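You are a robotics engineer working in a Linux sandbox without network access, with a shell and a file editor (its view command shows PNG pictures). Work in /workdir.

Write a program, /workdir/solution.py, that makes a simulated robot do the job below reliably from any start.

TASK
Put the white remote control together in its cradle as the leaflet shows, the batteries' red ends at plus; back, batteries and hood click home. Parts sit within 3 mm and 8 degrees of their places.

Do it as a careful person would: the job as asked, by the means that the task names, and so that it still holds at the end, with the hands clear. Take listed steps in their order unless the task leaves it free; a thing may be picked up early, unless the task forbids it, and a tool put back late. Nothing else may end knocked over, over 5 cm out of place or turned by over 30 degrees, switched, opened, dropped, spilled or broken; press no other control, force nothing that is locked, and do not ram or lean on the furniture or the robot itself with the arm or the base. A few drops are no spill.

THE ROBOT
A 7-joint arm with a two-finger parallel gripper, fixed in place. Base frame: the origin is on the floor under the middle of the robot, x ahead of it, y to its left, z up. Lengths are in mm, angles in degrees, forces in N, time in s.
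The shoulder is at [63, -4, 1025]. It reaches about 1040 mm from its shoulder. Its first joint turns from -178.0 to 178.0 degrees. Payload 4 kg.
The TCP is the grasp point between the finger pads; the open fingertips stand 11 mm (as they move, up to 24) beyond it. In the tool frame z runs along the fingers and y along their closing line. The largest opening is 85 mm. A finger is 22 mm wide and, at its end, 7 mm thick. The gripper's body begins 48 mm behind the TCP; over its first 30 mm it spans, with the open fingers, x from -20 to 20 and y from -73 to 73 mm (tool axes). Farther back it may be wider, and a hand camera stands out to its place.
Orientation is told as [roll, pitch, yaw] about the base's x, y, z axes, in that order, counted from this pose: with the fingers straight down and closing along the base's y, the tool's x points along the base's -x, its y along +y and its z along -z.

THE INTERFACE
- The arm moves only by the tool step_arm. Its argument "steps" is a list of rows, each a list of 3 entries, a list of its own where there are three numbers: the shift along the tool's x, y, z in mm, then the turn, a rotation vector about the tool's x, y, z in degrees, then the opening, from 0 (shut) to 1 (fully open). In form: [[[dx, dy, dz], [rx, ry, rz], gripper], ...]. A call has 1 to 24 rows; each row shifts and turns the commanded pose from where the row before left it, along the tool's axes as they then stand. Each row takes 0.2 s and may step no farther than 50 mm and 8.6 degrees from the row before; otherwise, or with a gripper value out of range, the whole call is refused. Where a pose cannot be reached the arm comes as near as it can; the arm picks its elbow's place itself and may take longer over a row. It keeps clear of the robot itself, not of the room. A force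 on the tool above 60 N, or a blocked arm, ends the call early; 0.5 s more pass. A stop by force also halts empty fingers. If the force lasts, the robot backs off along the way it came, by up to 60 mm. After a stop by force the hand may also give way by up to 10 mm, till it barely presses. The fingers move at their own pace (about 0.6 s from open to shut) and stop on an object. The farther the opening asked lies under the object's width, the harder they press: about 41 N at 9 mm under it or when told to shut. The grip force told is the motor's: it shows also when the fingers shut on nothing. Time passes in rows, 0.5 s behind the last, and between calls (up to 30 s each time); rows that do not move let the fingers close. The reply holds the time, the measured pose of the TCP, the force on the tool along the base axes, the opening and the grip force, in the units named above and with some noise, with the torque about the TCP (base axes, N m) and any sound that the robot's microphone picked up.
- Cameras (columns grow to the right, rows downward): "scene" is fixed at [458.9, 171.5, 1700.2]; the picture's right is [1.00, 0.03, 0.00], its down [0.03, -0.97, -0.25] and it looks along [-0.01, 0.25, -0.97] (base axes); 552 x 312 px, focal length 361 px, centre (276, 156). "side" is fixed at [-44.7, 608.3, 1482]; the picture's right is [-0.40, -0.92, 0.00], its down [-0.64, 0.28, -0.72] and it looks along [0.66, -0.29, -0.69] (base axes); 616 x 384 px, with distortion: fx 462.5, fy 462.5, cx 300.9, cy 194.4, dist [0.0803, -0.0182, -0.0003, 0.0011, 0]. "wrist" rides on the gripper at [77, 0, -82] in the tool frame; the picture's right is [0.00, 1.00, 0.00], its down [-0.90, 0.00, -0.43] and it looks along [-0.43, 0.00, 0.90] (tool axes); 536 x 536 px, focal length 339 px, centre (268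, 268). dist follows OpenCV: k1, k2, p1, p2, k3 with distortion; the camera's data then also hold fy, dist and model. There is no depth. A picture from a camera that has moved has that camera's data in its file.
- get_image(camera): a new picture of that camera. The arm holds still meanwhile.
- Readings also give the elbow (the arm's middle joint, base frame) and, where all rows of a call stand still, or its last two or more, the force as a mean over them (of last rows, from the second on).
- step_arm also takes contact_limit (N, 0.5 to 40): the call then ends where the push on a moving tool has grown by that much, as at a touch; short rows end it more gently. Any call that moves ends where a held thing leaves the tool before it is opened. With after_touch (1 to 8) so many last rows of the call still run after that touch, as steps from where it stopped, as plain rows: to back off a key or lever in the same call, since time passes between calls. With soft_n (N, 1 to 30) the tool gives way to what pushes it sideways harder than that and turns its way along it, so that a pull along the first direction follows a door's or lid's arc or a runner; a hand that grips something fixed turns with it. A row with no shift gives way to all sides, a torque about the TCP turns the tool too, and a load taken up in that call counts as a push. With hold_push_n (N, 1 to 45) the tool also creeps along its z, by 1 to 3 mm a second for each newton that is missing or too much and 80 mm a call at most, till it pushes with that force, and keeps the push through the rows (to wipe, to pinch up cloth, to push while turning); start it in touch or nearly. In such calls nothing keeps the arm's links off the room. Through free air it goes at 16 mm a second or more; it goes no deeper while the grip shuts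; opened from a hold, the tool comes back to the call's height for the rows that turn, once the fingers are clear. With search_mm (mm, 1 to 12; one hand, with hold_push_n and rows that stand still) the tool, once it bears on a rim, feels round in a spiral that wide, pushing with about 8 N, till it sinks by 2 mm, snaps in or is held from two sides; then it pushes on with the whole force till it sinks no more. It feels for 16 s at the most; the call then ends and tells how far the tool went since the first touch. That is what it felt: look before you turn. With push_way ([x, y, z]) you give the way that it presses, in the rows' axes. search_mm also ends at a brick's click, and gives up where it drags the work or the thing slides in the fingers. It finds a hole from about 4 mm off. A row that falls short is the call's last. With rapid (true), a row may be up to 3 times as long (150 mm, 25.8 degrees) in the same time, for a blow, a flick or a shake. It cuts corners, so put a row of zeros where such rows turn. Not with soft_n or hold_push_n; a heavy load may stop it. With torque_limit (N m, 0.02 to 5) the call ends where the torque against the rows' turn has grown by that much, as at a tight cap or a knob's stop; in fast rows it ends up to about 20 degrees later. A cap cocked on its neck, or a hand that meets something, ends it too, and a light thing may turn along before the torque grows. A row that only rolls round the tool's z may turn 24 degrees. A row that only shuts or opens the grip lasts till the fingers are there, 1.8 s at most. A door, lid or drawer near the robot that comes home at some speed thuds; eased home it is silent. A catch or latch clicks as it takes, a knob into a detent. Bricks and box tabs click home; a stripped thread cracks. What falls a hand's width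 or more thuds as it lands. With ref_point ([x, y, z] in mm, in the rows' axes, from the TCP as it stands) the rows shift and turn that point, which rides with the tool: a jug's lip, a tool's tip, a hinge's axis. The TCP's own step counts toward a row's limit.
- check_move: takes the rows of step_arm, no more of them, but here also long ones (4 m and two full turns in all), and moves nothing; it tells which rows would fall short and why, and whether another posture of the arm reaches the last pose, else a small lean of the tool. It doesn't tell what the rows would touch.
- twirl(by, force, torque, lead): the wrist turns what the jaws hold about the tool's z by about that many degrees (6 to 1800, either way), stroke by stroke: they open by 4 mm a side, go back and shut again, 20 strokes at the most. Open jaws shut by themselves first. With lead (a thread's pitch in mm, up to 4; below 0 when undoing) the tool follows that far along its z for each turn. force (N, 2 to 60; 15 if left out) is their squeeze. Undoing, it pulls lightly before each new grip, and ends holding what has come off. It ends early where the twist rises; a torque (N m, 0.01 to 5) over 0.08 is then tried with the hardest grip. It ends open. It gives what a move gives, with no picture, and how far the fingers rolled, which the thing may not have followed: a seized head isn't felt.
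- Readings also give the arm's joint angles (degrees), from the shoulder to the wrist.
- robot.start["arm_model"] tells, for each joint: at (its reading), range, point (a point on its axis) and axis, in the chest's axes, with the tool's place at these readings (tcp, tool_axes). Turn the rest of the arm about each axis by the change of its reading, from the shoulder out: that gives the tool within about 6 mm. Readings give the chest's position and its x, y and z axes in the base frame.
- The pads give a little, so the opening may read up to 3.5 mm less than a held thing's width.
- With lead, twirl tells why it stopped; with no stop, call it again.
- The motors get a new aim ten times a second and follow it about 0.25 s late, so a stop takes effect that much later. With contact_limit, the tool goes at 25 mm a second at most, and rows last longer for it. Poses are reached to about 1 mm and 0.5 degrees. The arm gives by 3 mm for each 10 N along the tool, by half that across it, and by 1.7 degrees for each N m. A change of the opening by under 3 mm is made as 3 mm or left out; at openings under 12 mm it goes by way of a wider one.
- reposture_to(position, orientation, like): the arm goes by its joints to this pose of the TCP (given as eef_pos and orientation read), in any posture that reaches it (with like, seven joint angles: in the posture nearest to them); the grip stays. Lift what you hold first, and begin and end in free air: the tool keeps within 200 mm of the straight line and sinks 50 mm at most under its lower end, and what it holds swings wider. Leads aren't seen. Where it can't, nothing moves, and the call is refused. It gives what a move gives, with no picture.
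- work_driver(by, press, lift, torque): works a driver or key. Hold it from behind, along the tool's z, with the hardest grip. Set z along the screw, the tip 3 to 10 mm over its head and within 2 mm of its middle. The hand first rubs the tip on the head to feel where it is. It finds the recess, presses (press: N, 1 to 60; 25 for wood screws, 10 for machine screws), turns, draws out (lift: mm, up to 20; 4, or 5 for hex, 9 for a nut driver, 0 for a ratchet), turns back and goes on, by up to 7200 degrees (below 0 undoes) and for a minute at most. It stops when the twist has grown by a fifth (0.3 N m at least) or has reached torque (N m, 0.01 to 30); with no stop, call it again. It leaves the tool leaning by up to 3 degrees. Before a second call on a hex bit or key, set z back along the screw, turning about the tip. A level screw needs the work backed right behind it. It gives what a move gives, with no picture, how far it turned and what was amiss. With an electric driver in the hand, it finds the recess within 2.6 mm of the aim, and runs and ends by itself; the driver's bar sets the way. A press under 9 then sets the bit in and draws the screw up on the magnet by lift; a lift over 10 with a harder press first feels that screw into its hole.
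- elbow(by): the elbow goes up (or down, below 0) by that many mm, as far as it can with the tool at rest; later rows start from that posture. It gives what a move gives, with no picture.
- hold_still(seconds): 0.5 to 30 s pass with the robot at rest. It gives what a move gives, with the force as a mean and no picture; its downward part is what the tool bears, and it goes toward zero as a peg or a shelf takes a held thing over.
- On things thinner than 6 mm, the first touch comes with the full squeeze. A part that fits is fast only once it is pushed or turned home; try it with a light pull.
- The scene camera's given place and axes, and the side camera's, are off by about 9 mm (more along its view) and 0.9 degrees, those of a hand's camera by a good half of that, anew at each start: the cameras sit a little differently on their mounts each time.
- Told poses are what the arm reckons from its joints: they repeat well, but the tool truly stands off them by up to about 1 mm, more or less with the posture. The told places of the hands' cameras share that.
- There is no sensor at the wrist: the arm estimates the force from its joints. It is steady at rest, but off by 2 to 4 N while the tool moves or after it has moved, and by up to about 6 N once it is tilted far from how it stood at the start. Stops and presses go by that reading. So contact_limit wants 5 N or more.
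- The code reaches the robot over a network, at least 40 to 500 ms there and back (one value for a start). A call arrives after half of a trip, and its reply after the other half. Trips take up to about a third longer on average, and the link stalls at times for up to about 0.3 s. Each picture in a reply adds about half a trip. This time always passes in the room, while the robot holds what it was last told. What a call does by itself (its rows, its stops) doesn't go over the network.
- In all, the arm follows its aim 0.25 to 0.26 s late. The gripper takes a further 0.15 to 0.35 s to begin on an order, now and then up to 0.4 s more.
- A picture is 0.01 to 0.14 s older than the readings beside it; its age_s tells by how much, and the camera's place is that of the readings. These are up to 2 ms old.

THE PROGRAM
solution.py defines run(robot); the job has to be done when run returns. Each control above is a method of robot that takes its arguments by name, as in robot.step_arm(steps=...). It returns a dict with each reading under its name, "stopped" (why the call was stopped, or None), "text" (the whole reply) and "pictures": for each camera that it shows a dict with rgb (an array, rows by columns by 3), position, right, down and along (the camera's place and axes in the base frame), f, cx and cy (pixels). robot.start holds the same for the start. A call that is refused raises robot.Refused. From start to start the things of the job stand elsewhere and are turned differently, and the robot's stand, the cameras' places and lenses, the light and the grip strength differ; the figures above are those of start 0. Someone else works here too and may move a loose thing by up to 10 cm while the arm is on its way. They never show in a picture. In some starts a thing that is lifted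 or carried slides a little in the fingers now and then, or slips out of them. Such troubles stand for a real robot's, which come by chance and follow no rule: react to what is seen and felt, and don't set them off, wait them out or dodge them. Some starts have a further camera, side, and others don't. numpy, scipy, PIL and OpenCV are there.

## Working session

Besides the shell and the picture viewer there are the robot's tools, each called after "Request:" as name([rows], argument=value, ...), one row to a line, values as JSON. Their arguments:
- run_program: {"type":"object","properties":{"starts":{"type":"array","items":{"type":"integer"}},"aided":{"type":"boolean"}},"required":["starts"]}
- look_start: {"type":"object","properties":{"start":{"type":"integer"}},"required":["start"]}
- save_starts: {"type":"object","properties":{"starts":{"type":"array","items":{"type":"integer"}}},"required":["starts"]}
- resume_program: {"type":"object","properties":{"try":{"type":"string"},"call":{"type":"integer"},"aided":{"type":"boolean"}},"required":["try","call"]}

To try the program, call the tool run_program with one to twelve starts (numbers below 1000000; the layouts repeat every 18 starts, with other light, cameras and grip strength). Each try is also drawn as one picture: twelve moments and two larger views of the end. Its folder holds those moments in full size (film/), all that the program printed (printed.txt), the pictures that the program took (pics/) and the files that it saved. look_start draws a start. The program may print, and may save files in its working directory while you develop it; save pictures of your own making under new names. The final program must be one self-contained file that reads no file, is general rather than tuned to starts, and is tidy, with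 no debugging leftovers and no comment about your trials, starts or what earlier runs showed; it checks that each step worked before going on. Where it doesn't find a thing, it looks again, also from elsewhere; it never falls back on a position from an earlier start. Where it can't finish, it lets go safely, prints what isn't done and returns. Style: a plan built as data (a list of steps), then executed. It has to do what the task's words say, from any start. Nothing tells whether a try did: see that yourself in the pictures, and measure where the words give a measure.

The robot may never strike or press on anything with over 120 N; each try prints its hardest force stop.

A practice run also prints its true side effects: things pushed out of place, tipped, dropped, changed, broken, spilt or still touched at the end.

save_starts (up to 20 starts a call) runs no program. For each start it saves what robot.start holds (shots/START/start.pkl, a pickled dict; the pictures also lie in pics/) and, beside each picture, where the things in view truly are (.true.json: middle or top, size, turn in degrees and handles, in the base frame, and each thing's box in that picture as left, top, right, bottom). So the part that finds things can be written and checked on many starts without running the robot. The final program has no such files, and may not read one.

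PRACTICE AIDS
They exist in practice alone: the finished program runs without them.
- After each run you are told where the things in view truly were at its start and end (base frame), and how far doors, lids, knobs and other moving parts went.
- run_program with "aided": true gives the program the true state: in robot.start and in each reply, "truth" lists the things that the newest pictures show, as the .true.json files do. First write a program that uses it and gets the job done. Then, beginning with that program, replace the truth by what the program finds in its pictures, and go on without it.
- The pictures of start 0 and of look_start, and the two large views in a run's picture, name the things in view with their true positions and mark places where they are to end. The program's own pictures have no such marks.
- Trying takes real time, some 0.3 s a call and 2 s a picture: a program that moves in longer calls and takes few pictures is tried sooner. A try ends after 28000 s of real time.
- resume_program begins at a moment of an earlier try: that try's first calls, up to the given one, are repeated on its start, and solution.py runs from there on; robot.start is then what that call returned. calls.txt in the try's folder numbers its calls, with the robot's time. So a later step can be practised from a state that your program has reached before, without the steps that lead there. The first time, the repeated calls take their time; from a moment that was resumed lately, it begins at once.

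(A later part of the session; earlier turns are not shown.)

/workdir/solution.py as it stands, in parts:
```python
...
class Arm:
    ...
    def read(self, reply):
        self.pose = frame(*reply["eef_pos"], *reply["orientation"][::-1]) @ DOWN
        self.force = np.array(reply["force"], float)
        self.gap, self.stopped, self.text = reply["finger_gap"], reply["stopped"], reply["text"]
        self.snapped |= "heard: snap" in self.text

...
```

```bash
cd /workdir && sed -n 760,1235p solution.py
```

```text
class Job:
    def __init__(self, robot):
        self.robot, self.arm = robot, Arm(robot)
        self.mounts = [inv(self.arm.pose) @ camera_pose(robot.start["pictures"]["wrist"])]
        self.correction = np.eye(4)
        self.site = None
        self.stands = {}        # where each kind of part lay at first
        self.grasp = None       # the held part's pose in the tool frame
        self.width = 0.0        # its size between the fingers
        self.tried = []         # the grasps that failed on the step's part
        self.done = []

    # ------------------------------------------------------------ looking

    @property
    def mount(self):
        """The wrist camera's pose on the tool, as told."""
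        first = self.mounts[0]
        return first @ frame(*np.median([numbers(inv(first) @ mount) for mount in self.mounts], axis=0))

    def picture(self):
        self.arm.stay(2)
        data = self.robot.get_image(camera="wrist")["pictures"]["wrist"]
        self.mounts.append(inv(self.arm.pose) @ camera_pose(data))
        tool = camera_pose(data) @ inv(self.mount)
        return Picture(data, self.correction, [apply(tool, box) for box in hand_boxes(self.arm.gap)])

    def look(self, spot, yaw, pitch=0, distance=140):
        """A picture of a spot on the site, with the hand open and leaning as far as its reach asks."""
        for more, roll in LEANS:
            tool = self.site @ frame(*spot, yaw, pitch + more, roll) @ DOWN
            camera = tool @ self.mount
            tool[:3, 3] -= apply(camera, [0, -0.15 * distance, distance]) - tool[:3, 3]
            if self.arm.reaches(tool) and tool[2, 3] > self.site[2, 3] + 60:
                self.arm.opening = OPEN
                with suppress(OutOfReach):
                    self.arm.travel(tool, self.site[2, 3] + 70)
                    return self.picture()
        raise OutOfReach("a view is out of reach")

    def survey(self, spot):
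        return self.look(spot, -90, 15, 350)

    def on_site(self, pose):
        return numbers(inv(self.site) @ pose)

    def height(self, pose):
        return pose[2, 3] - self.site[2, 3]

    def seat(self, step):
        return self.site @ frame(*step.seat)

    # ------------------------------------------------------------ getting to know the site

    def wide_pictures(self):
        """Pictures of the table: from the fixed cameras, then from the hand, held high here and there."""
        for camera in sorted(set(self.robot.start["pictures"]) - {"wrist"}):
            yield Picture(self.robot.get_image(camera=camera)["pictures"][camera])
        for turn in (0, 40, 80, 0, -40, -80):
            tool = frame(yaw=turn) @ frame(480, 0, BOARD_HEIGHT + 380, -30) @ DOWN
            self.arm.travel(tool, tool[2, 3])
            yield self.picture()

    def find_site(self):
        for picture in self.wide_pictures():
            boards = search(BOARD, [picture], spread(span(900, 16) + 200, span(900, 16), BOARD_HEIGHT),
                            spread(0, 0, 0, np.arange(0, 180, 6)), (12, 12, 25, 4))
            for _, board in boards[:2]:
                facing = board[:2, 1] @ board[:2, 3] > 0
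                self.site = board @ frame(yaw=0 if facing else 180) @ frame(y=-BOARD_MIDDLE[1])
                overview = self.survey(BOARD_MIDDLE)
                shells = search(SHELL, [overview], self.site @ spread(span(120, 4), span(120, 4), FLOOR),
                                spread(0, 0, 0, np.arange(0, 360, 5)), (3, 3, 12, 3), 4)
                for _, shell in shells:
                    shell, quality = measure(SHELL, [overview], shell, (4, 4, 15, 2, 0.1, 0.1))
                    if quality > 0.7:
                        self.site = frame(*numbers(shell)[:4]) @ frame(z=-FLOOR)
                        return
        raise Trouble("the shell in its cradle was not found")

    def calibrate(self):
        """Works out the shell's pose and how the wrist camera truly sits, from several views and a touch."""
        shell, matches = self.site @ frame(z=FLOOR), []
        for view in CALIBRATION_VIEWS:
            picture = self.look(*view)
            places = shell @ spread(span(21, 3), span(21, 3), span(8, 8))
            for _, pose in search(SHELL, [picture], places, [np.eye(4)], (2, 2, 5, 1), 1):
                pose, quality = measure(SHELL, [picture], pose, (3, 3, 6, 1.5, 1, 1))
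                if quality > 0.7:
                    matches.append(match_edges(SHELL, picture, inv(picture.camera) @ pose, 2))
        if len(matches) < 5:
            raise Trouble("the shell was not seen well enough")
        for touched in (False, True):
            values = np.zeros(12 + len(SHELL.edges) + 3 * len(matches))
            shell = self.site @ frame(z=FLOOR)
            for _ in range(2):
                values, miss = adjust(matches, shell, (20, 20, 0.15 if touched else 20, 2, 0, 0),
                                      (10, 10, 15, 1, 1, 1), values)
            self.site = shell @ frame(*values[:6]) @ frame(z=-FLOOR)
            if np.mean(np.abs(miss) < 0.8) < 0.85:
                raise Trouble("the views of the shell disagree")
            if not touched:
                floor = min(self.touch((x, 0), FLOOR + 4, 9) for x in (-50, -45))
                self.site = raised(self.site, floor - FLOOR)
                self.arm.move(raised(self.arm.aim, 50))
        self.correction = self.correction @ frame(*values[6:12])

    def get_bearings(self):
        self.arm.straighten()
        for chances in (2, 1, 0):
            try:
                self.find_site()
                return self.calibrate()
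            except Trouble as trouble:
                if not chances:
                    raise
                print(f"{trouble}; looking again")

    def follow_shell(self):
        """Keeps the site with the shell, which has some play in its cradle; looks for it if it has been moved."""
        closed = [step for step in self.done if step.part.shape is BACK]
        shape, height = (BACK, closed[0].seat[2]) if closed else (RIM, RIM_HEIGHT)
        for yaw, distance, within in ((-90, 170, 0), (0, 170, 0), (-90, 350, 120), (-90, 170, 9), (0, 170, 9)):
            picture, pose = self.look((0, 0, height), yaw, 0, distance), raised(self.site, height)
            places, turns = pose @ spread(span(within, 3), span(within, 3)), spread(0, 0, 0, span(within / 4, 3))
            for _, start in search(shape, [picture], places, turns, (2, 2, 0, 2), 1) if within else [(1, pose)]:
                pose, quality = measure(shape, [picture], start, (1, 1, 0.1, 0.5, 0, 0))
                if quality > (0.8 if distance < 200 else 0.6):
                    self.site = raised(pose, -self.height(pose))
                    if distance < 200:
                        return
        raise Lost("the shell is not seen in its cradle any more")

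    def touch(self, spot, height, by):
        """Feels down with shut fingers from this height; gives the height of what they meet."""
        self.arm.opening = 0
        tool = self.site @ frame(*spot, height + tip_length(0)) @ DOWN
        self.arm.travel(raised(tool, 8), self.site[2, 3] + 70)
        self.arm.land(tool, [(0, 0, 0)], 0.4)
        if not self.arm.lower(by + 6) and not self.arm.snapped:
            raise Trouble("the fingers felt nothing where they should")
        return self.height(self.arm.pose) - tip_length(0)

    # ------------------------------------------------------------ finding a part

    def fitted(self, part, pose):
        """Whether this is where such a part has been fitted already."""
        place = self.on_site(pose)[:2]
        return any(done.part is part and norm((place - done.seat[:2]) / [25, 6]) < 1 for done in self.done)

    def guesses(self, step, expected):
        """Poses where the part may be, each with the way along which it may be far off."""
        if expected is not None:
            yield expected, np.array([0, 0, 1])
        given = []
        for spot in SURVEYS:
            overview, found = self.survey(spot), []
            for form in step.part.forms:
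                places = self.site @ spread(span(270, 3), span(144, 3) + BOARD_MIDDLE[1], form.rest)
                turns = spread(0, 0, 0, step.seat[3] + span(form.symmetry / 2, 6))
                found += search(form.shape, [overview], places, turns, (2, 2, 3, 3 * bool(form.symmetry)))
            found = [(score, pose) for score, pose in found if not self.fitted(step.part, pose)]
            found.sort(key=lambda entry: -entry[0])
            limit = len(given) + 3
            for score, pose in found:
                tries = sum(norm((pose - other)[:2, 3]) < 25 for other in given)
                if score > 0.5 * found[0][0] and tries < 2 and len(given) < limit:
                    given.append(pose)
                    yield pose, (pose - overview.camera)[:3, 3]

    def inspect(self, part, guess, way):
        """Looks at the guess closely, from two sides."""
        x, y, z, yaw = self.on_site(guess)[:4]
        yaws = (0, -90) if abs(yaw + 90) < 45 else (-90, 0)
        pictures = [self.look((x, y, z), turn, 0, max(140, part.length)) for turn in yaws]
        places = np.concatenate([frame(*way * (height - z) / way[2]) @ guess @ spread(span(9, 3), span(9, 3))
                                 for height in np.arange(4 - BOARD_THICKNESS, 44, 3)])
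        return max((recognise(form, pictures, guess, places) for form in part.forms), key=lambda seen: seen.merit)

    def credible(self, step, seen):
        """Whether the sighting is good enough, and neither of a fitted part nor of what lies under the seat."""
        offset = self.on_site(seen.pose)[:3] - step.seat[:3]
        if self.fitted(step.part, seen.pose) or norm(offset[:2]) < 4 and offset[2] < -5:
            return False
        return seen.quality > 0.55 and seen.merit > step.part.merit

    def locate(self, step, expected):
        """The first sighting of the part that is clear or as expected, or else the best of the fair ones."""
        fair = []
        for guess, way in self.guesses(step, expected):
            try:
                seen = self.inspect(step.part, guess, way)
            except OutOfReach:
                continue
            if self.credible(step, seen):
                as_expected = guess is expected and norm((seen.pose - guess)[:3, 3]) < 12
                if as_expected or seen.quality > 0.75 and seen.merit > 0.3:
                    return seen
                fair.append(seen)
        if not fair:
            raise Lost("it was not found")
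        return max(fair, key=lambda seen: seen.quality)

    # ------------------------------------------------------------ taking and holding

    def clearance(self, points):
        """How far the points stay above the fixtures and the fitted parts."""
        x, y, z = apply(inv(self.site), points).T
        x0, x1, y0, y1, top = np.array(FIXTURES + [step.fills for step in self.done]).T[..., None]
        return np.where((x0 < x) & (x < x1) & (y0 < y) & (y < y1), z - top, z + BOARD_THICKNESS).min()

    def rate(self, cost, tool, pose, width, depth, usual):
        """The grasp, lifted as far as the fingers need room; it costs more for that, and the more
        its fingers come down where they have failed before. None if it is no good."""
        points = apply(tool, swept(width))
        short = max(0.0, 0.25 - self.clearance(np.vstack([points, apply(tool, BODY)])))
        cost += short + 8 * max(0.0, short - max(0.0, depth - 4))
        for other in self.tried[1:]:
            x, y, _ = np.abs(apply(inv(other.tool), points)).T
            cost += 5 * np.mean((x < 13) & (other.width / 2 < y) & (y < other.width / 2 + 12))
        if depth - short > 1 and self.arm.reaches(raised(tool, 22)):
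            return Grasp(cost, raised(tool, short), pose, width, depth - short, usual)
        return None

    def choose_grasp(self, part, pose):
        """The best way to take the part that is within reach and leaves the fingers room, or None."""
        best = None
        for cost, turn, hold, pitch, roll, width, usual in ways_to_take(part):
            if best and cost >= best.cost:
                break
            turned = pose @ frame(yaw=turn, roll=roll)
            tips = turned @ frame(hold, 0, 5 * abs(np.sin(np.radians(pitch))) - part.depth, 0, pitch) @ DOWN
            held = turned @ frame(yaw=-(turn % part.symmetry)) if part.symmetry else turned
            grasp = self.rate(cost, tips @ frame(z=-tip_length(width)), held, width, part.depth, usual)
            if grasp and (not best or grasp.cost < best.cost):
                best = grasp
        return best

    def pinch(self, pose, hold, width, depth):
        """A grasp with a corner of the fingers, which lean far enough to turn the part upright, or None."""
        tool = pose @ frame(hold, 0, -depth, 0, -35) @ DOWN @ frame(-11, 0, -tip_length(width))
        return self.rate(10 * tool[2, 2], tool, pose, width, depth, True)

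    def take(self, part, grasp, carry):
        """Shuts the fingers on the part, again if they ride up on it, and lifts it to that height."""
        arm, tool = self.arm, grasp.tool
        self.tried.append(grasp)
        arm.opening = grasp.width + 7
        arm.travel(raised(tool, grasp.depth + 8), self.site[2, 3] + 65)
        if arm.lower(grasp.depth + 6):
            raise Trouble("the fingers met something on their way down")
        for chances in (2, 1, 0):
            arm.land(tool, [(0, 0, 20)], 0.22)
            arm.grip(grasp.width - part.squeeze)
            x, y, rise, _, pitch, _ = numbers(inv(grasp.tool @ DOWN) @ arm.pose @ DOWN)
            if abs(arm.gap - grasp.width) > 1.5 or max(abs(y), rise) > 1.8:
                raise Trouble("the fingers did not close on it")
            if rise < max(0.5, grasp.depth - 3) or not chances:
                break
            arm.grip(grasp.width + 7)
            tool = raised(grasp.tool, -0.4 * rise)
        self.grasp = inv(grasp.tool @ DOWN @ frame(x, 0, rise, 0, pitch) @ DOWN) @ grasp.pose
        self.width, arm.snapped = grasp.width, False
        lowest = apply(grasp.pose, part.ends)[:, 2].min() - self.site[2, 3]
        arm.move(raised(arm.aim, max(carry - lowest, 12)), stride=12)
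        self.check_grasp(part)
        self.tried.clear()

    def check_grasp(self, part):
        """Measures how the part lies in the fingers; gives how far it has moved there."""
        picture = self.picture()
        if abs(self.arm.gap - self.width) > 1.5:
            raise Slipped("the part slipped out of the fingers")
        if self.width != part.width or part.width < 5:
            return 0
        tool = picture.told @ inv(self.mount)
        slack = (2, 0.2, 0.5, 0.3 * bool(part.symmetry), 1.0, 0.2 * (not part.rolls))
        fits = [measure(part.shape, [picture], tool @ self.grasp @ frame(x), slack) for x in (0, -4, 4)]
        pose, quality = max(fits, key=lambda fit: fit[1] - 0.01 * norm((inv(tool @ self.grasp) @ fit[0])[:3, 3]))
        change = inv(tool @ self.grasp) @ pose
        if quality > 0.5:
            self.grasp = self.grasp @ change
        return norm(apply(change, part.ends) - part.ends, axis=1).max()

    # ------------------------------------------------------------ fitting

    def tool_over(self, step, height, shift=(0, 0)):
        """The tool's pose that has the held part at this height over its seat."""
        x, y, _, yaw = step.seat
        over = self.site @ frame(x + step.ahead, y, height, yaw)
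        tool = over @ frame(*shift, pitch=-step.part.lean) @ inv(self.grasp)
        return raised(tool, max(0, step.tips + self.site[2, 3] - lowest_tip(tool, step.part.width)))

    def line_up(self, step, shift):
        """Brings the part over its seat, again if it has moved in the fingers."""
        for _ in range(4):
            self.arm.land(self.tool_over(step, step.entry, shift), apply(self.grasp, 0.6 * step.part.ends), 0.22)
            if self.check_grasp(step.part) < 0.5:
                return

    def insert(self, step):
        """Lowers the held part into its seat; where it catches, it is tried a little to the side."""
        arm, part = self.arm, step.part
        arm.move(self.tool_over(step, step.carry), stride=20)
        self.check_grasp(part)
        for shift in ((0, 0), (0, -0.6), (0, 0.6), (0.8, 0), (-0.8, 0), (0, -1.2), (0, 1.2)):
            self.line_up(step, shift)
            if step.inside is None:
                return
            arm.lower(self.height(arm.pose @ self.grasp) - step.seat[2] + 4)
            if self.height(arm.pose @ self.grasp) < step.inside:
                return
            arm.move(raised(arm.aim, step.entry - self.height(arm.pose @ self.grasp)), stride=5)
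        raise Blocked("it does not go into its seat")

    def let_go(self, least=13.5):
        self.grasp = None
        self.arm.grip(max(1.1 * self.arm.gap + 4, least))
        self.arm.move(raised(self.arm.aim, 30), stride=12)

    def put_down(self, pose, opening=13.5):
        tool = pose @ inv(self.grasp)
        self.arm.travel(raised(tool, 20), tool[2, 3] + 30, stride=20)
        self.arm.land(raised(tool, 7), [self.grasp[:3, 3]], 0.3)
        self.arm.lower(10)
        self.let_go(opening)

    # ------------------------------------------------------------ moves; each gives where the part should be after it

    def stand_up(self, step, seen):
        """Pinches the ends of a window that lies flat with a corner of the leaning fingers and turns
        it upright onto the perch. Where there is no room for that, it is moved to the clearing first."""
        pane = seen.form
        pose = frame(*numbers(seen.pose)[:4]) if seen.pose[2, 2] > 0.99 else seen.pose
        pose = raised(pose, np.clip(step.part.width - self.clearance([pose[:3, 3]]), 0, 1.5))
        grasps = [self.choose_grasp(pane, pose)]
        grasps += [self.pinch(pose @ frame(yaw=turn), -3.3, pane.length, pane.depth) for turn in (90, -90)]
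        grasp = cheapest(grasps)
        self.take(pane, grasp, step.carry)
        if grasp is grasps[0]:
            self.put_down(self.site @ frame(*CLEARING, step.seat[3]))
            return self.site @ frame(*CLEARING, step.seat[3])
        self.put_down(self.site @ frame(*PERCH, pitch=90))
        return self.site @ frame(*PERCH, step.seat[3]) @ frame(z=pane.width / 2)

    def turn_over(self, step, pose):
        """Pinches the boss of a rocker that lies on its back, tips it past upright and lets it topple."""
        top = frame(*raised(pose, FLANGE - self.clearance([pose[:3, 3]]) + BOSS_HEIGHT)[:3, 3])
        grasps = [self.pinch(top @ frame(yaw=turn), 0, BOSS_WIDTH, BOSS_HEIGHT - 0.4) for turn in range(0, 360, 30)]
        self.take(step.part, cheapest(grasps), step.carry)
        self.put_down(self.site @ frame(*TIPPING, 22, -90, 97), step.part.width + 8)
        return self.site @ frame(*TIPPING, FLANGE + BOSS_HEIGHT) @ frame(y=-12, yaw=step.seat[3])

    def nudge(self, step, pose):
        """Drags a part that rests on top of its seat into it, under the shut fingertips."""
        arm = self.arm
        x, y, z, yaw = self.on_site(pose)[:4]
        self.touch((x, y), z + 7, 11)
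        start = raised(arm.aim, -2)
        turn = (step.seat[3] - yaw + 180) % 360 - 180
        shift = self.site[:3, :2] @ np.subtract(step.seat[:2], (x, y))
        goal = frame(*shift * (1 + 0.8 / max(norm(shift), 4))) @ start @ frame(yaw=-turn)
        rounds = [frame(*offset) @ goal for offset in circle(0, 0, 1.2, count=8)]
        arm.move(start, goal, *rounds, goal, stride=0.6, pressing=True)
        arm.move(raised(arm.aim, 30))
        return self.seat(step)

    def centre(self, step, pose):
        """Shuts the fingers just over the rim, which pushes a part that caught on it to the middle."""
        arm, width = self.arm, step.part.width
        arm.opening = width + 14
        along = self.on_site(pose)[0]
        tool = self.site @ frame(along, 0, RIM_HEIGHT + 0.4 + tip_length(width), step.seat[3]) @ DOWN
        arm.travel(raised(tool, 10), self.site[2, 3] + 70)
        if not arm.lower(9):
            arm.land(tool, [(0, 0, 20)], 0.3)
            arm.grip(width + 0.5)
            arm.grip(width + 6)
        arm.move(raised(arm.aim, 30))
        return self.site @ frame(along, 0, RIM_HEIGHT, step.seat[3])

    def transfer(self, step, grasp):
        """Takes the part to its seat or, if it cannot be fitted from this grasp, to its stand."""
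        self.take(step.part, grasp, step.carry)
        if not grasp.usual:
            self.put_down(self.stands[step.part.name])
            return self.stands[step.part.name]
        self.insert(step)
        if step.press == "held":
            self.arm.push()
        self.let_go()
        return self.seat(step)

    def press_home(self, step, pose):
        """Presses on the part with the shut fingertips."""
        x, y, z = self.on_site(pose)[:3]
        self.touch((x + step.part.hold, y), z + 9, 12)
        self.arm.push()
        self.arm.move(raised(self.arm.aim, 30))
        return self.seat(step)

    # ------------------------------------------------------------ one step of the plan

    def advance(self, step, seen, moves):
        """Makes the move that the part, lying like this, needs next. Gives where it should be then,
        or None if it sits already."""
        if seen.form is not step.part:
            return self.stand_up(step, seen)
        part, pose = step.part, seen.pose
        if part.shape is ROCKER and max(self.height(pose), self.clearance([pose[:3, 3]])) < FLANGE + 2:
            return self.turn_over(step, pose)
        misfit = apply(inv(self.seat(step)) @ pose, part.corners) - part.corners
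        aside, above = np.abs(misfit[:, :2]).max(), misfit[:, 2].max()
        unclicked = step.press and not self.arm.snapped
        if aside < 2.5 and above < 2.5 and (not unclicked or moves.count("press") > 2):
            if unclicked:
                print(f"{part.name}: it sits and has been pressed, but no click was heard")
            return None
        if step.press and aside < 2.5 and above < (8 if step.press == "tips" else 3):
            moves.append("press")
            return self.press_home(step, pose)
        grasp = self.choose_grasp(part, pose)
        x, y, _, yaw = self.on_site(pose)[:4]
        in_shell = abs(x) < 84 and abs(y) < 16 and abs(yaw - step.seat[3]) < 25
        if part.flat and in_shell and (not grasp or moves[-2:] != ["nudge"] * 2 and (aside < 8 or grasp.depth < 3)):
            moves.append("nudge")
            on_rim = part.symmetry and step.seat[2] + above > RIM_HEIGHT + 1.5 and np.abs(misfit[:, 1]).max() > 2
            return self.centre(step, pose) if on_rim else self.nudge(step, pose)
        moves.append("transfer")
        return self.transfer(step, cheapest([grasp]))

    def fit(self, step):
        """Looks at the part and does what is still to be done with it, until it sits."""
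        self.tried, self.arm.snapped = [], False
        expected, moves, blocked = None, [], 0
        self.follow_shell()
        for _ in range(20):
            try:
                seen = self.locate(step, expected)
                self.stands.setdefault(step.part.name, seen.pose)
                expected = self.advance(step, seen, moves)
                if expected is None:
                    return
            except Lost:
                raise
            except Trouble as trouble:
                print(f"{step.part.name}: {trouble}; looking again")
                if isinstance(trouble, Slipped):
                    self.grasp = None
                self.withdraw(self.stands.get(step.part.name))
                expected, blocked = None, blocked + isinstance(trouble, Blocked)
                if blocked == 3:
                    break
        raise Lost("it does not sit in its place")

    def withdraw(self, stand=None):
        """Puts what the fingers hold back on its stand, opens them and lifts them clear."""
        if self.grasp is not None and stand is not None:
            with suppress(Trouble):
                return self.put_down(stand)
        with suppress(Trouble):
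            self.let_go()


def run(robot):
    job = Job(robot)
    try:
        job.get_bearings()
        for step in PLAN:
            job.fit(step)
            job.done.append(step)
        print("The remote control is put together.")
    except Trouble as trouble:
        print(f"Stopped: {trouble}. Not done:", ", ".join(step.part.name for step in PLAN[len(job.done):]))
    job.withdraw()
```

```bash
cd /workdir && cp solution.py /tmp/final_057.py && python - <<'E'
import ast,re,collections
s=open('solution.py').read(); t=ast.parse(s)
names=set()
for n in ast.walk(t):
    if isinstance(n,(ast.FunctionDef,ast.ClassDef)): names.add(n.name)
    if isinstance(n,(ast.Import,ast.ImportFrom)):
        for a in n.names: names.add(a.asname or a.name)
for n in t.body:
    if isinstance(n,ast.Assign):
        for x in ast.walk(n.targets[0]):
            if isinstance(x,ast.Name): names.add(x.id)
print('used once:',[n for n in names if len(re.findall(r'\b'+n+r'\b',s))<2])
print(re.findall(r'open\(|pickle|truth|note',s))
E
```

```text
used once: ['run']
[]
```

Request:
run_program(starts=[4000,4001,4002,4003,4004,4005,4006,4007,4008,4009,4010,4011], aided=false)

```text
start 4000: the program ran to its end; ended at 660 s after 556 calls; force stops 0; side effects: none; picture: runs/057_start4000/film.png
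truly, at the start (base frame, mm): round blue rocker middle [191.0, 460.0, 785.0], turned -45.0 degrees; black key mat middle [251.0, 400.0, 785.0], turned -45.0 degrees; green circuit board middle [286.0, 520.0, 789.0], turned -45.0 degrees; red window middle [516.0, 290.0, 788.0], turned -45.0 degrees; back shell middle [431.0, 226.0, 787.0], turned -45.0 degrees; yellow battery middle [544.0, 226.0, 785.0], turned -45.0 degrees; yellow battery middle [580.0, 262.0, 785.0], turned -45.0 degrees; white battery hood middle [318.0, 332.0, 784.0], turned -45.0 degrees
truly, at the end (base frame, mm): round blue rocker middle [410.0, 388.0, 787.0], turned -52.0 degrees; black key mat middle [447.0, 351.0, 787.0], turned -45.0 degrees; green circuit board middle [432.0, 367.0, 794.0], turned -43.0 degrees; red window middle [472.0, 326.0, 794.0], turned -45.0 degrees; back shell middle [414.0, 385.0, 798.0], turned -45.0 degrees; yellow battery middle [378.0, 430.0, 798.0], turned -45.0 degrees; yellow battery middle [368.0, 421.0, 798.0], turned -45.0 degrees; white battery hood middle [371.0, 427.0, 801.0], turned -45.0 degrees; front shell middle [414.0, 385.0, 791.0], turned -45.0 degrees; thick cradle board middle [382.0, 354.0, 766.0], turned -45.0 degrees; remote leaflet middle [584.0, 543.0, 873.0], turned -46.0 degrees; blue bottle cap middle [691.0, 675.0, 898.0], turned -135.0 degrees
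truly, parts that move: wipe pack lid turns from 0 (shut) to 150 (open) degrees: -0 at the start, -0 to -0 on the way, -0 at the end
The remote control is put together.

start 4001: the program ran to its end; ended at 499 s after 523 calls; force stops 0; side effects: none; picture: runs/057_start4001/film.png
truly, at the start (base frame, mm): round blue rocker middle [191.0, 601.0, 785.0], turned -45.0 degrees; black key mat middle [251.0, 541.0, 785.0], turned -45.0 degrees; green circuit board middle [286.0, 661.0, 789.0], turned -45.0 degrees; red window middle [516.0, 431.0, 788.0], turned -45.0 degrees; back shell middle [431.0, 368.0, 787.0], turned -45.0 degrees; yellow battery middle [544.0, 368.0, 785.0], turned -45.0 degrees; yellow battery middle [580.0, 403.0, 785.0], turned -45.0 degrees; white battery hood middle [318.0, 474.0, 784.0], turned -45.0 degrees; thick cradle board middle [382.0, 495.0, 766.0], turned -45.0 degrees; front shell middle [414.0, 527.0, 791.0], turned -45.0 degrees
truly, at the end (base frame, mm): round blue rocker middle [409.0, 531.0, 787.0], turned -45.0 degrees; black key mat middle [446.0, 494.0, 787.0], turned -45.0 degrees; green circuit board middle [431.0, 509.0, 794.0], turned -45.0 degrees; red window middle [471.0, 469.0, 794.0], turned -45.0 degrees; back shell middle [413.0, 527.0, 798.0], turned -45.0 degrees; yellow battery middle [377.0, 572.0, 798.0], turned -45.0 degrees; yellow battery middle [368.0, 563.0, 798.0], turned -45.0 degrees; white battery hood middle [370.0, 570.0, 801.0], turned -45.0 degrees; front shell middle [413.0, 527.0, 791.0], turned -45.0 degrees; thick cradle board middle [382.0, 495.0, 766.0], turned -45.0 degrees; remote leaflet middle [581.0, 657.0, 873.0], turned -42.0 degrees
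truly, parts that move: wipe pack lid turns from 0 (shut) to 150 (open) degrees: -0 at the start, -0 to -0 on the way, -0 at the end
The remote control is put together.

start 4002: the program ran to its end; ended at 587 s after 531 calls; force stops 0; side effects: none; picture: runs/057_start4002/film.png
truly, at the start (base frame, mm): round blue rocker middle [120.0, 601.0, 785.0], turned -45.0 degrees; black key mat middle [180.0, 541.0, 785.0], turned -45.0 degrees; green circuit board middle [216.0, 661.0, 789.0], turned -45.0 degrees; red window middle [445.0, 431.0, 788.0], turned -45.0 degrees; back shell middle [361.0, 368.0, 787.0], turned -45.0 degrees; yellow battery middle [474.0, 368.0, 785.0], turned -45.0 degrees; yellow battery middle [509.0, 403.0, 785.0], turned -45.0 degrees; white battery hood middle [247.0, 474.0, 784.0], turned -45.0 degrees
truly, at the end (base frame, mm): round blue rocker middle [339.0, 531.0, 787.0], turned -45.0 degrees; black key mat middle [376.0, 494.0, 787.0], turned -45.0 degrees; green circuit board middle [361.0, 510.0, 794.0], turned -45.0 degrees; red window middle [401.0, 469.0, 794.0], turned -45.0 degrees; back shell middle [342.0, 527.0, 798.0], turned -45.0 degrees; yellow battery middle [297.0, 563.0, 798.0], turned -46.0 degrees; yellow battery middle [307.0, 572.0, 798.0], turned -45.0 degrees; white battery hood middle [300.0, 569.0, 801.0], turned -45.0 degrees; front shell middle [342.0, 527.0, 791.0], turned -45.0 degrees; thick cradle board middle [311.0, 495.0, 766.0], turned -45.0 degrees; remote leaflet middle [473.0, 693.0, 873.0], turned -43.0 degrees; blue bottle cap middle [620.0, 817.0, 898.0], turned -135.0 degrees
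truly, parts that move: wipe pack lid turns from 0 (shut) to 150 (open) degrees: -0 at the start, -0 to -0 on the way, -0 at the end
The remote control is put together.

start 4003: the program ran to its end; ended at 529 s after 543 calls; force stops 0; side effects: none; picture: runs/057_start4003/film.png
truly, at the start (base frame, mm): round blue rocker middle [262.0, 460.0, 785.0], turned -45.0 degrees; black key mat middle [322.0, 400.0, 785.0], turned -45.0 degrees; green circuit board middle [357.0, 520.0, 789.0], turned -45.0 degrees; red window middle [587.0, 290.0, 788.0], turned -45.0 degrees; back shell middle [502.0, 226.0, 787.0], turned -45.0 degrees; yellow battery middle [615.0, 226.0, 785.0], turned -45.0 degrees; yellow battery middle [650.0, 262.0, 785.0], turned -45.0 degrees; white battery hood middle [389.0, 332.0, 784.0], turned -45.0 degrees; front shell middle [484.0, 385.0, 791.0], turned -45.0 degrees; thick cradle board middle [452.0, 354.0, 766.0], turned -45.0 degrees
truly, at the end (base frame, mm): round blue rocker middle [480.0, 389.0, 787.0], turned -49.0 degrees; black key mat middle [517.0, 352.0, 787.0], turned -45.0 degrees; green circuit board middle [502.0, 367.0, 794.0], turned -45.0 degrees; red window middle [542.0, 327.0, 794.0], turned -45.0 degrees; back shell middle [484.0, 385.0, 798.0], turned -45.0 degrees; yellow battery middle [448.0, 431.0, 798.0], turned -45.0 degrees; yellow battery middle [438.0, 421.0, 798.0], turned -45.0 degrees; white battery hood middle [441.0, 428.0, 801.0], turned -45.0 degrees; front shell middle [484.0, 385.0, 791.0], turned -45.0 degrees; thick cradle board middle [453.0, 354.0, 766.0], turned -45.0 degrees; remote leaflet middle [651.0, 521.0, 873.0], turned -46.0 degrees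; blue bottle cap middle [761.0, 675.0, 898.0], turned -135.0 degrees; frosted bottle middle [761.0, 675.0, 821.0], turned -135.0 degrees
truly, parts that move: wipe pack lid turns from 0 (shut) to 150 (open) degrees: -0 at the start, -0 to -0 on the way, -0 at the end
The remote control is put together.

start 4004: the program ran to its end; ended at 615 s after 554 calls; force stops 0; side effects: none; picture: runs/057_start4004/film.png
truly, at the start (base frame, mm): round blue rocker middle [297.0, 495.0, 785.0], turned -45.0 degrees; black key mat middle [357.0, 435.0, 785.0], turned -45.0 degrees; green circuit board middle [392.0, 555.0, 789.0], turned -45.0 degrees; red window middle [622.0, 325.0, 788.0], turned -45.0 degrees; back shell middle [537.0, 262.0, 787.0], turned -45.0 degrees; yellow battery middle [650.0, 262.0, 785.0], turned -45.0 degrees; yellow battery middle [686.0, 297.0, 785.0], turned -45.0 degrees; white battery hood middle [424.0, 368.0, 784.0], turned -45.0 degrees; thick cradle board middle [488.0, 389.0, 766.0], turned -45.0 degrees; front shell middle [520.0, 421.0, 791.0], turned -45.0 degrees
truly, at the end (base frame, mm): round blue rocker middle [516.0, 424.0, 787.0], turned -43.0 degrees; black key mat middle [552.0, 387.0, 787.0], turned -45.0 degrees; green circuit board middle [537.0, 403.0, 794.0], turned -45.0 degrees; red window middle [577.0, 362.0, 794.0], turned -45.0 degrees; back shell middle [519.0, 421.0, 798.0], turned -45.0 degrees; yellow battery middle [483.0, 466.0, 798.0], turned -45.0 degrees; yellow battery middle [474.0, 457.0, 798.0], turned -45.0 degrees; white battery hood middle [477.0, 463.0, 801.0], turned -45.0 degrees; front shell middle [519.0, 421.0, 791.0], turned -45.0 degrees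; thick cradle board middle [488.0, 389.0, 766.0], turned -45.0 degrees; remote leaflet middle [675.0, 557.0, 873.0], turned -45.0 degrees; blue bottle cap middle [797.0, 711.0, 898.0], turned -135.0 degrees; frosted bottle middle [797.0, 711.0, 821.0], turned -135.0 degrees
truly, parts that move: wipe pack lid turns from 0 (shut) to 150 (open) degrees: -0 at the start, -0 to -0 on the way, -0 at the end
The remote control is put together.

start 4005: the program ran to its end; ended at 648 s after 658 calls; force stops 0; side effects: none; picture: runs/057_start4005/film.png
truly, at the start (base frame, mm): round blue rocker middle [120.0, 530.0, 785.0], turned -45.0 degrees; black key mat middle [180.0, 470.0, 785.0], turned -45.0 degrees; green circuit board middle [216.0, 590.0, 789.0], turned -45.0 degrees; red window middle [445.0, 361.0, 788.0], turned -45.0 degrees; back shell middle [361.0, 297.0, 787.0], turned -45.0 degrees; yellow battery middle [474.0, 297.0, 785.0], turned -45.0 degrees; yellow battery middle [509.0, 332.0, 785.0], turned -45.0 degrees; white battery hood middle [247.0, 403.0, 784.0], turned -45.0 degrees; front shell middle [343.0, 456.0, 791.0], turned -45.0 degrees; thick cradle board middle [311.0, 424.0, 766.0], turned -45.0 degrees; remote leaflet middle [472.0, 615.0, 873.0], turned -44.0 degrees
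truly, at the end (base frame, mm): round blue rocker middle [340.0, 460.0, 787.0], turned -44.0 degrees; black key mat middle [376.0, 424.0, 787.0], turned -45.0 degrees; green circuit board middle [361.0, 440.0, 794.0], turned -45.0 degrees; red window middle [401.0, 399.0, 794.0], turned -44.0 degrees; back shell middle [343.0, 457.0, 798.0], turned -45.0 degrees; yellow battery middle [307.0, 502.0, 799.0], turned -46.0 degrees; yellow battery middle [297.0, 493.0, 798.0], turned -46.0 degrees; white battery hood middle [300.0, 499.0, 801.0], turned -45.0 degrees; front shell middle [343.0, 457.0, 791.0], turned -45.0 degrees; thick cradle board middle [311.0, 424.0, 766.0], turned -45.0 degrees; remote leaflet middle [472.0, 615.0, 873.0], turned -44.0 degrees; blue bottle cap middle [620.0, 746.0, 898.0], turned -135.0 degrees; frosted bottle middle [620.0, 746.0, 821.0], turned -135.0 degrees
truly, parts that move: wipe pack lid turns from 0 (shut) to 150 (open) degrees: -0 at the start, -0 to -0 on the way, -0 at the end
battery: the fingers did not close on it; looking again
battery: the fingers met something on their way down; looking again
battery: the fingers met something on their way down; looking again
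battery: the fingers met something on their way down; looking again
battery: the fingers did not close on it; looking again
The remote control is put together.

start 4006: the program ran to its end; ended at 731 s after 588 calls; force stops 0; side effects: none; picture: runs/057_start4006/film.png
truly, at the start (base frame, mm): round blue rocker middle [155.0, 636.0, 785.0], turned -45.0 degrees; black key mat middle [216.0, 576.0, 785.0], turned -45.0 degrees; green circuit board middle [251.0, 697.0, 789.0], turned -45.0 degrees; red window middle [481.0, 467.0, 788.0], turned -45.0 degrees; back shell middle [396.0, 403.0, 787.0], turned -45.0 degrees; yellow battery middle [509.0, 403.0, 785.0], turned -45.0 degrees; yellow battery middle [544.0, 439.0, 785.0], turned -45.0 degrees; white battery hood middle [283.0, 509.0, 784.0], turned -45.0 degrees
truly, at the end (base frame, mm): round blue rocker middle [374.0, 567.0, 787.0], turned -37.0 degrees; black key mat middle [412.0, 530.0, 787.0], turned -45.0 degrees; green circuit board middle [396.0, 544.0, 794.0], turned -45.0 degrees; red window middle [437.0, 505.0, 794.0], turned -46.0 degrees; back shell middle [378.0, 563.0, 798.0], turned -45.0 degrees; yellow battery middle [342.0, 608.0, 798.0], turned -45.0 degrees; yellow battery middle [333.0, 599.0, 798.0], turned -46.0 degrees; white battery hood middle [336.0, 606.0, 801.0], turned -45.0 degrees; front shell middle [378.0, 563.0, 791.0], turned -45.0 degrees; thick cradle board middle [346.0, 530.0, 766.0], turned -45.0 degrees; remote leaflet middle [547.0, 711.0, 873.0], turned -44.0 degrees; blue bottle cap middle [655.0, 852.0, 898.0], turned -135.0 degrees
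truly, parts that move: wipe pack lid turns from 0 (shut) to 150 (open) degrees: -0 at the start, -0 to -0 on the way, -0 at the end
key mat: the part slipped out of the fingers; looking again
The remote control is put together.

start 4007: the program ran to its end; ended at 592 s after 551 calls; force stops 0; side effects: none; picture: runs/057_start4007/film.png
truly, at the start (base frame, mm): round blue rocker middle [191.0, 601.0, 785.0], turned -45.0 degrees; black key mat middle [251.0, 541.0, 785.0], turned -45.0 degrees; green circuit board middle [286.0, 661.0, 789.0], turned -45.0 degrees; red window middle [516.0, 431.0, 788.0], turned -45.0 degrees; back shell middle [431.0, 368.0, 787.0], turned -45.0 degrees; yellow battery middle [544.0, 368.0, 785.0], turned -45.0 degrees; yellow battery middle [580.0, 403.0, 785.0], turned -45.0 degrees; white battery hood middle [318.0, 474.0, 784.0], turned -45.0 degrees; front shell middle [414.0, 527.0, 791.0], turned -45.0 degrees; thick cradle board middle [382.0, 495.0, 766.0], turned -45.0 degrees
truly, at the end (base frame, mm): round blue rocker middle [409.0, 531.0, 787.0], turned -44.0 degrees; black key mat middle [446.0, 494.0, 787.0], turned -45.0 degrees; green circuit board middle [431.0, 510.0, 794.0], turned -45.0 degrees; red window middle [471.0, 469.0, 794.0], turned -45.0 degrees; back shell middle [413.0, 527.0, 798.0], turned -45.0 degrees; yellow battery middle [368.0, 563.0, 798.0], turned -46.0 degrees; yellow battery middle [377.0, 573.0, 798.0], turned -45.0 degrees; white battery hood middle [371.0, 570.0, 801.0], turned -45.0 degrees; front shell middle [413.0, 527.0, 791.0], turned -45.0 degrees; thick cradle board middle [382.0, 495.0, 766.0], turned -45.0 degrees; remote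 leaflet middle [545.0, 693.0, 873.0], turned -45.0 degrees; steel cup middle [760.0, 716.0, 766.0], turned -164.0 degrees
truly, parts that move: wipe pack lid turns from 0 (shut) to 150 (open) degrees: -0 at the start, -0 to -0 on the way, -0 at the end
The remote control is put together.

start 4008: the program ran to its end; ended at 580 s after 505 calls; force stops 0; side effects: none; picture: runs/057_start4008/film.png
truly, at the start (base frame, mm): round blue rocker middle [262.0, 460.0, 785.0], turned -45.0 degrees; black key mat middle [322.0, 400.0, 785.0], turned -45.0 degrees; green circuit board middle [357.0, 520.0, 789.0], turned -45.0 degrees; red window middle [587.0, 290.0, 788.0], turned -45.0 degrees; back shell middle [502.0, 226.0, 787.0], turned -45.0 degrees; yellow battery middle [615.0, 226.0, 785.0], turned -45.0 degrees; yellow battery middle [651.0, 262.0, 785.0], turned -45.0 degrees; white battery hood middle [389.0, 332.0, 784.0], turned -45.0 degrees; front shell middle [484.0, 385.0, 791.0], turned -45.0 degrees; thick cradle board middle [453.0, 354.0, 766.0], turned -45.0 degrees; remote leaflet middle [651.0, 514.0, 873.0], turned -47.0 degrees
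truly, at the end (base frame, mm): round blue rocker middle [480.0, 388.0, 787.0], turned -45.0 degrees; black key mat middle [517.0, 351.0, 787.0], turned -45.0 degrees; green circuit board middle [502.0, 367.0, 794.0], turned -45.0 degrees; red window middle [542.0, 327.0, 794.0], turned -45.0 degrees; back shell middle [484.0, 386.0, 798.0], turned -45.0 degrees; yellow battery middle [448.0, 431.0, 799.0], turned -45.0 degrees; yellow battery middle [439.0, 421.0, 798.0], turned -44.0 degrees; white battery hood middle [442.0, 428.0, 801.0], turned -45.0 degrees; front shell middle [484.0, 386.0, 791.0], turned -45.0 degrees; thick cradle board middle [453.0, 354.0, 766.0], turned -45.0 degrees; remote leaflet middle [651.0, 514.0, 873.0], turned -47.0 degrees
truly, parts that move: wipe pack lid turns from 0 (shut) to 150 (open) degrees: -0 at the start, -0 to -0 on the way, -0 at the end
The remote control is put together.

start 4009: the program ran to its end; ended at 699 s after 694 calls; force stops 0; side effects: none; picture: runs/057_start4009/film.png
truly, at the start (base frame, mm): round blue rocker middle [191.0, 672.0, 785.0], turned -45.0 degrees; black key mat middle [251.0, 612.0, 785.0], turned -45.0 degrees; green circuit board middle [286.0, 732.0, 789.0], turned -45.0 degrees; red window middle [516.0, 502.0, 788.0], turned -45.0 degrees; back shell middle [431.0, 438.0, 787.0], turned -45.0 degrees; yellow battery middle [544.0, 439.0, 785.0], turned -45.0 degrees; yellow battery middle [580.0, 474.0, 785.0], turned -45.0 degrees; white battery hood middle [318.0, 545.0, 784.0], turned -45.0 degrees; thick cradle board middle [382.0, 566.0, 766.0], turned -45.0 degrees; front shell middle [414.0, 598.0, 791.0], turned -45.0 degrees
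truly, at the end (base frame, mm): round blue rocker middle [409.0, 602.0, 787.0], turned -166.0 degrees; black key mat middle [447.0, 564.0, 787.0], turned -44.0 degrees; green circuit board middle [432.0, 580.0, 794.0], turned -44.0 degrees; red window middle [472.0, 540.0, 794.0], turned -46.0 degrees; back shell middle [413.0, 598.0, 798.0], turned -45.0 degrees; yellow battery middle [377.0, 643.0, 798.0], turned -45.0 degrees; yellow battery middle [368.0, 633.0, 798.0], turned -45.0 degrees; white battery hood middle [370.0, 640.0, 801.0], turned -45.0 degrees; front shell middle [413.0, 598.0, 791.0], turned -45.0 degrees; thick cradle board middle [382.0, 566.0, 766.0], turned -45.0 degrees; remote leaflet middle [575.0, 750.0, 873.0], turned -49.0 degrees; blue bottle cap middle [690.0, 887.0, 898.0], turned -135.0 degrees; frosted bottle middle [690.0, 887.0, 821.0], turned -135.0 degrees; steel cup middle [745.0, 826.0, 766.0], turned -137.0 degrees
truly, parts that move: wipe pack lid turns from 0 (shut) to 150 (open) degrees: -0 at the start, -0 to -0 on the way, -0 at the end
rocker: the part slipped out of the fingers; looking again
rocker: the fingers met something on their way down; looking again
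rocker: the fingers met something on their way down; looking again
battery: the part slipped out of the fingers; looking again
The remote control is put together.

start 4010: the program ran to its end; ended at 602 s after 551 calls; force stops 0; side effects: none; picture: runs/057_start4010/film.png
truly, at the start (base frame, mm): round blue rocker middle [297.0, 566.0, 785.0], turned -45.0 degrees; black key mat middle [357.0, 506.0, 785.0], turned -45.0 degrees; green circuit board middle [392.0, 626.0, 789.0], turned -45.0 degrees; red window middle [622.0, 396.0, 788.0], turned -45.0 degrees; back shell middle [537.0, 332.0, 787.0], turned -45.0 degrees; yellow battery middle [651.0, 332.0, 785.0], turned -45.0 degrees; yellow battery middle [686.0, 368.0, 785.0], turned -45.0 degrees; white battery hood middle [424.0, 438.0, 784.0], turned -45.0 degrees; thick cradle board middle [488.0, 460.0, 766.0], turned -45.0 degrees; front shell middle [520.0, 491.0, 791.0], turned -45.0 degrees
truly, at the end (base frame, mm): round blue rocker middle [517.0, 495.0, 787.0], turned -48.0 degrees; black key mat middle [554.0, 458.0, 787.0], turned -45.0 degrees; green circuit board middle [539.0, 474.0, 794.0], turned -45.0 degrees; red window middle [579.0, 433.0, 794.0], turned -45.0 degrees; back shell middle [520.0, 492.0, 798.0], turned -45.0 degrees; yellow battery middle [484.0, 537.0, 798.0], turned -45.0 degrees; yellow battery middle [475.0, 527.0, 798.0], turned -45.0 degrees; white battery hood middle [478.0, 534.0, 801.0], turned -45.0 degrees; front shell middle [520.0, 492.0, 791.0], turned -45.0 degrees; thick cradle board middle [488.0, 460.0, 766.0], turned -45.0 degrees; remote leaflet middle [687.0, 639.0, 873.0], turned -44.0 degrees; blue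 bottle cap middle [797.0, 781.0, 898.0], turned -135.0 degrees; frosted bottle middle [797.0, 781.0, 821.0], turned -135.0 degrees; steel cup middle [848.0, 702.0, 766.0], turned -145.0 degrees
truly, parts that move: wipe pack lid turns from 0 (shut) to 150 (open) degrees: -0 at the start, -0 to -0 on the way, -0 at the end
The remote control is put together.

start 4011: the program ran to its end; ended at 561 s after 551 calls; force stops 0; side effects: none; picture: runs/057_start4011/film.png
truly, at the start (base frame, mm): round blue rocker middle [155.0, 566.0, 785.0], turned -45.0 degrees; black key mat middle [216.0, 506.0, 785.0], turned -45.0 degrees; green circuit board middle [251.0, 626.0, 789.0], turned -45.0 degrees; red window middle [481.0, 396.0, 788.0], turned -45.0 degrees; back shell middle [396.0, 332.0, 787.0], turned -45.0 degrees; yellow battery middle [509.0, 332.0, 785.0], turned -45.0 degrees; yellow battery middle [544.0, 368.0, 785.0], turned -45.0 degrees; white battery hood middle [283.0, 438.0, 784.0], turned -45.0 degrees
truly, at the end (base frame, mm): round blue rocker middle [374.0, 495.0, 787.0], turned -44.0 degrees; black key mat middle [412.0, 458.0, 787.0], turned -45.0 degrees; green circuit board middle [396.0, 473.0, 794.0], turned -45.0 degrees; red window middle [436.0, 432.0, 794.0], turned -45.0 degrees; back shell middle [378.0, 491.0, 798.0], turned -45.0 degrees; yellow battery middle [342.0, 537.0, 798.0], turned -46.0 degrees; yellow battery middle [333.0, 527.0, 798.0], turned -45.0 degrees; white battery hood middle [336.0, 534.0, 801.0], turned -45.0 degrees; front shell middle [378.0, 491.0, 791.0], turned -45.0 degrees; thick cradle board middle [346.0, 460.0, 766.0], turned -45.0 degrees; remote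 leaflet middle [519.0, 646.0, 873.0], turned -46.0 degrees
truly, parts that move: wipe pack lid turns from 0 (shut) to 150 (open) degrees: -0 at the start, -0 to -0 on the way, -0 at the end
The remote control is put together.
```

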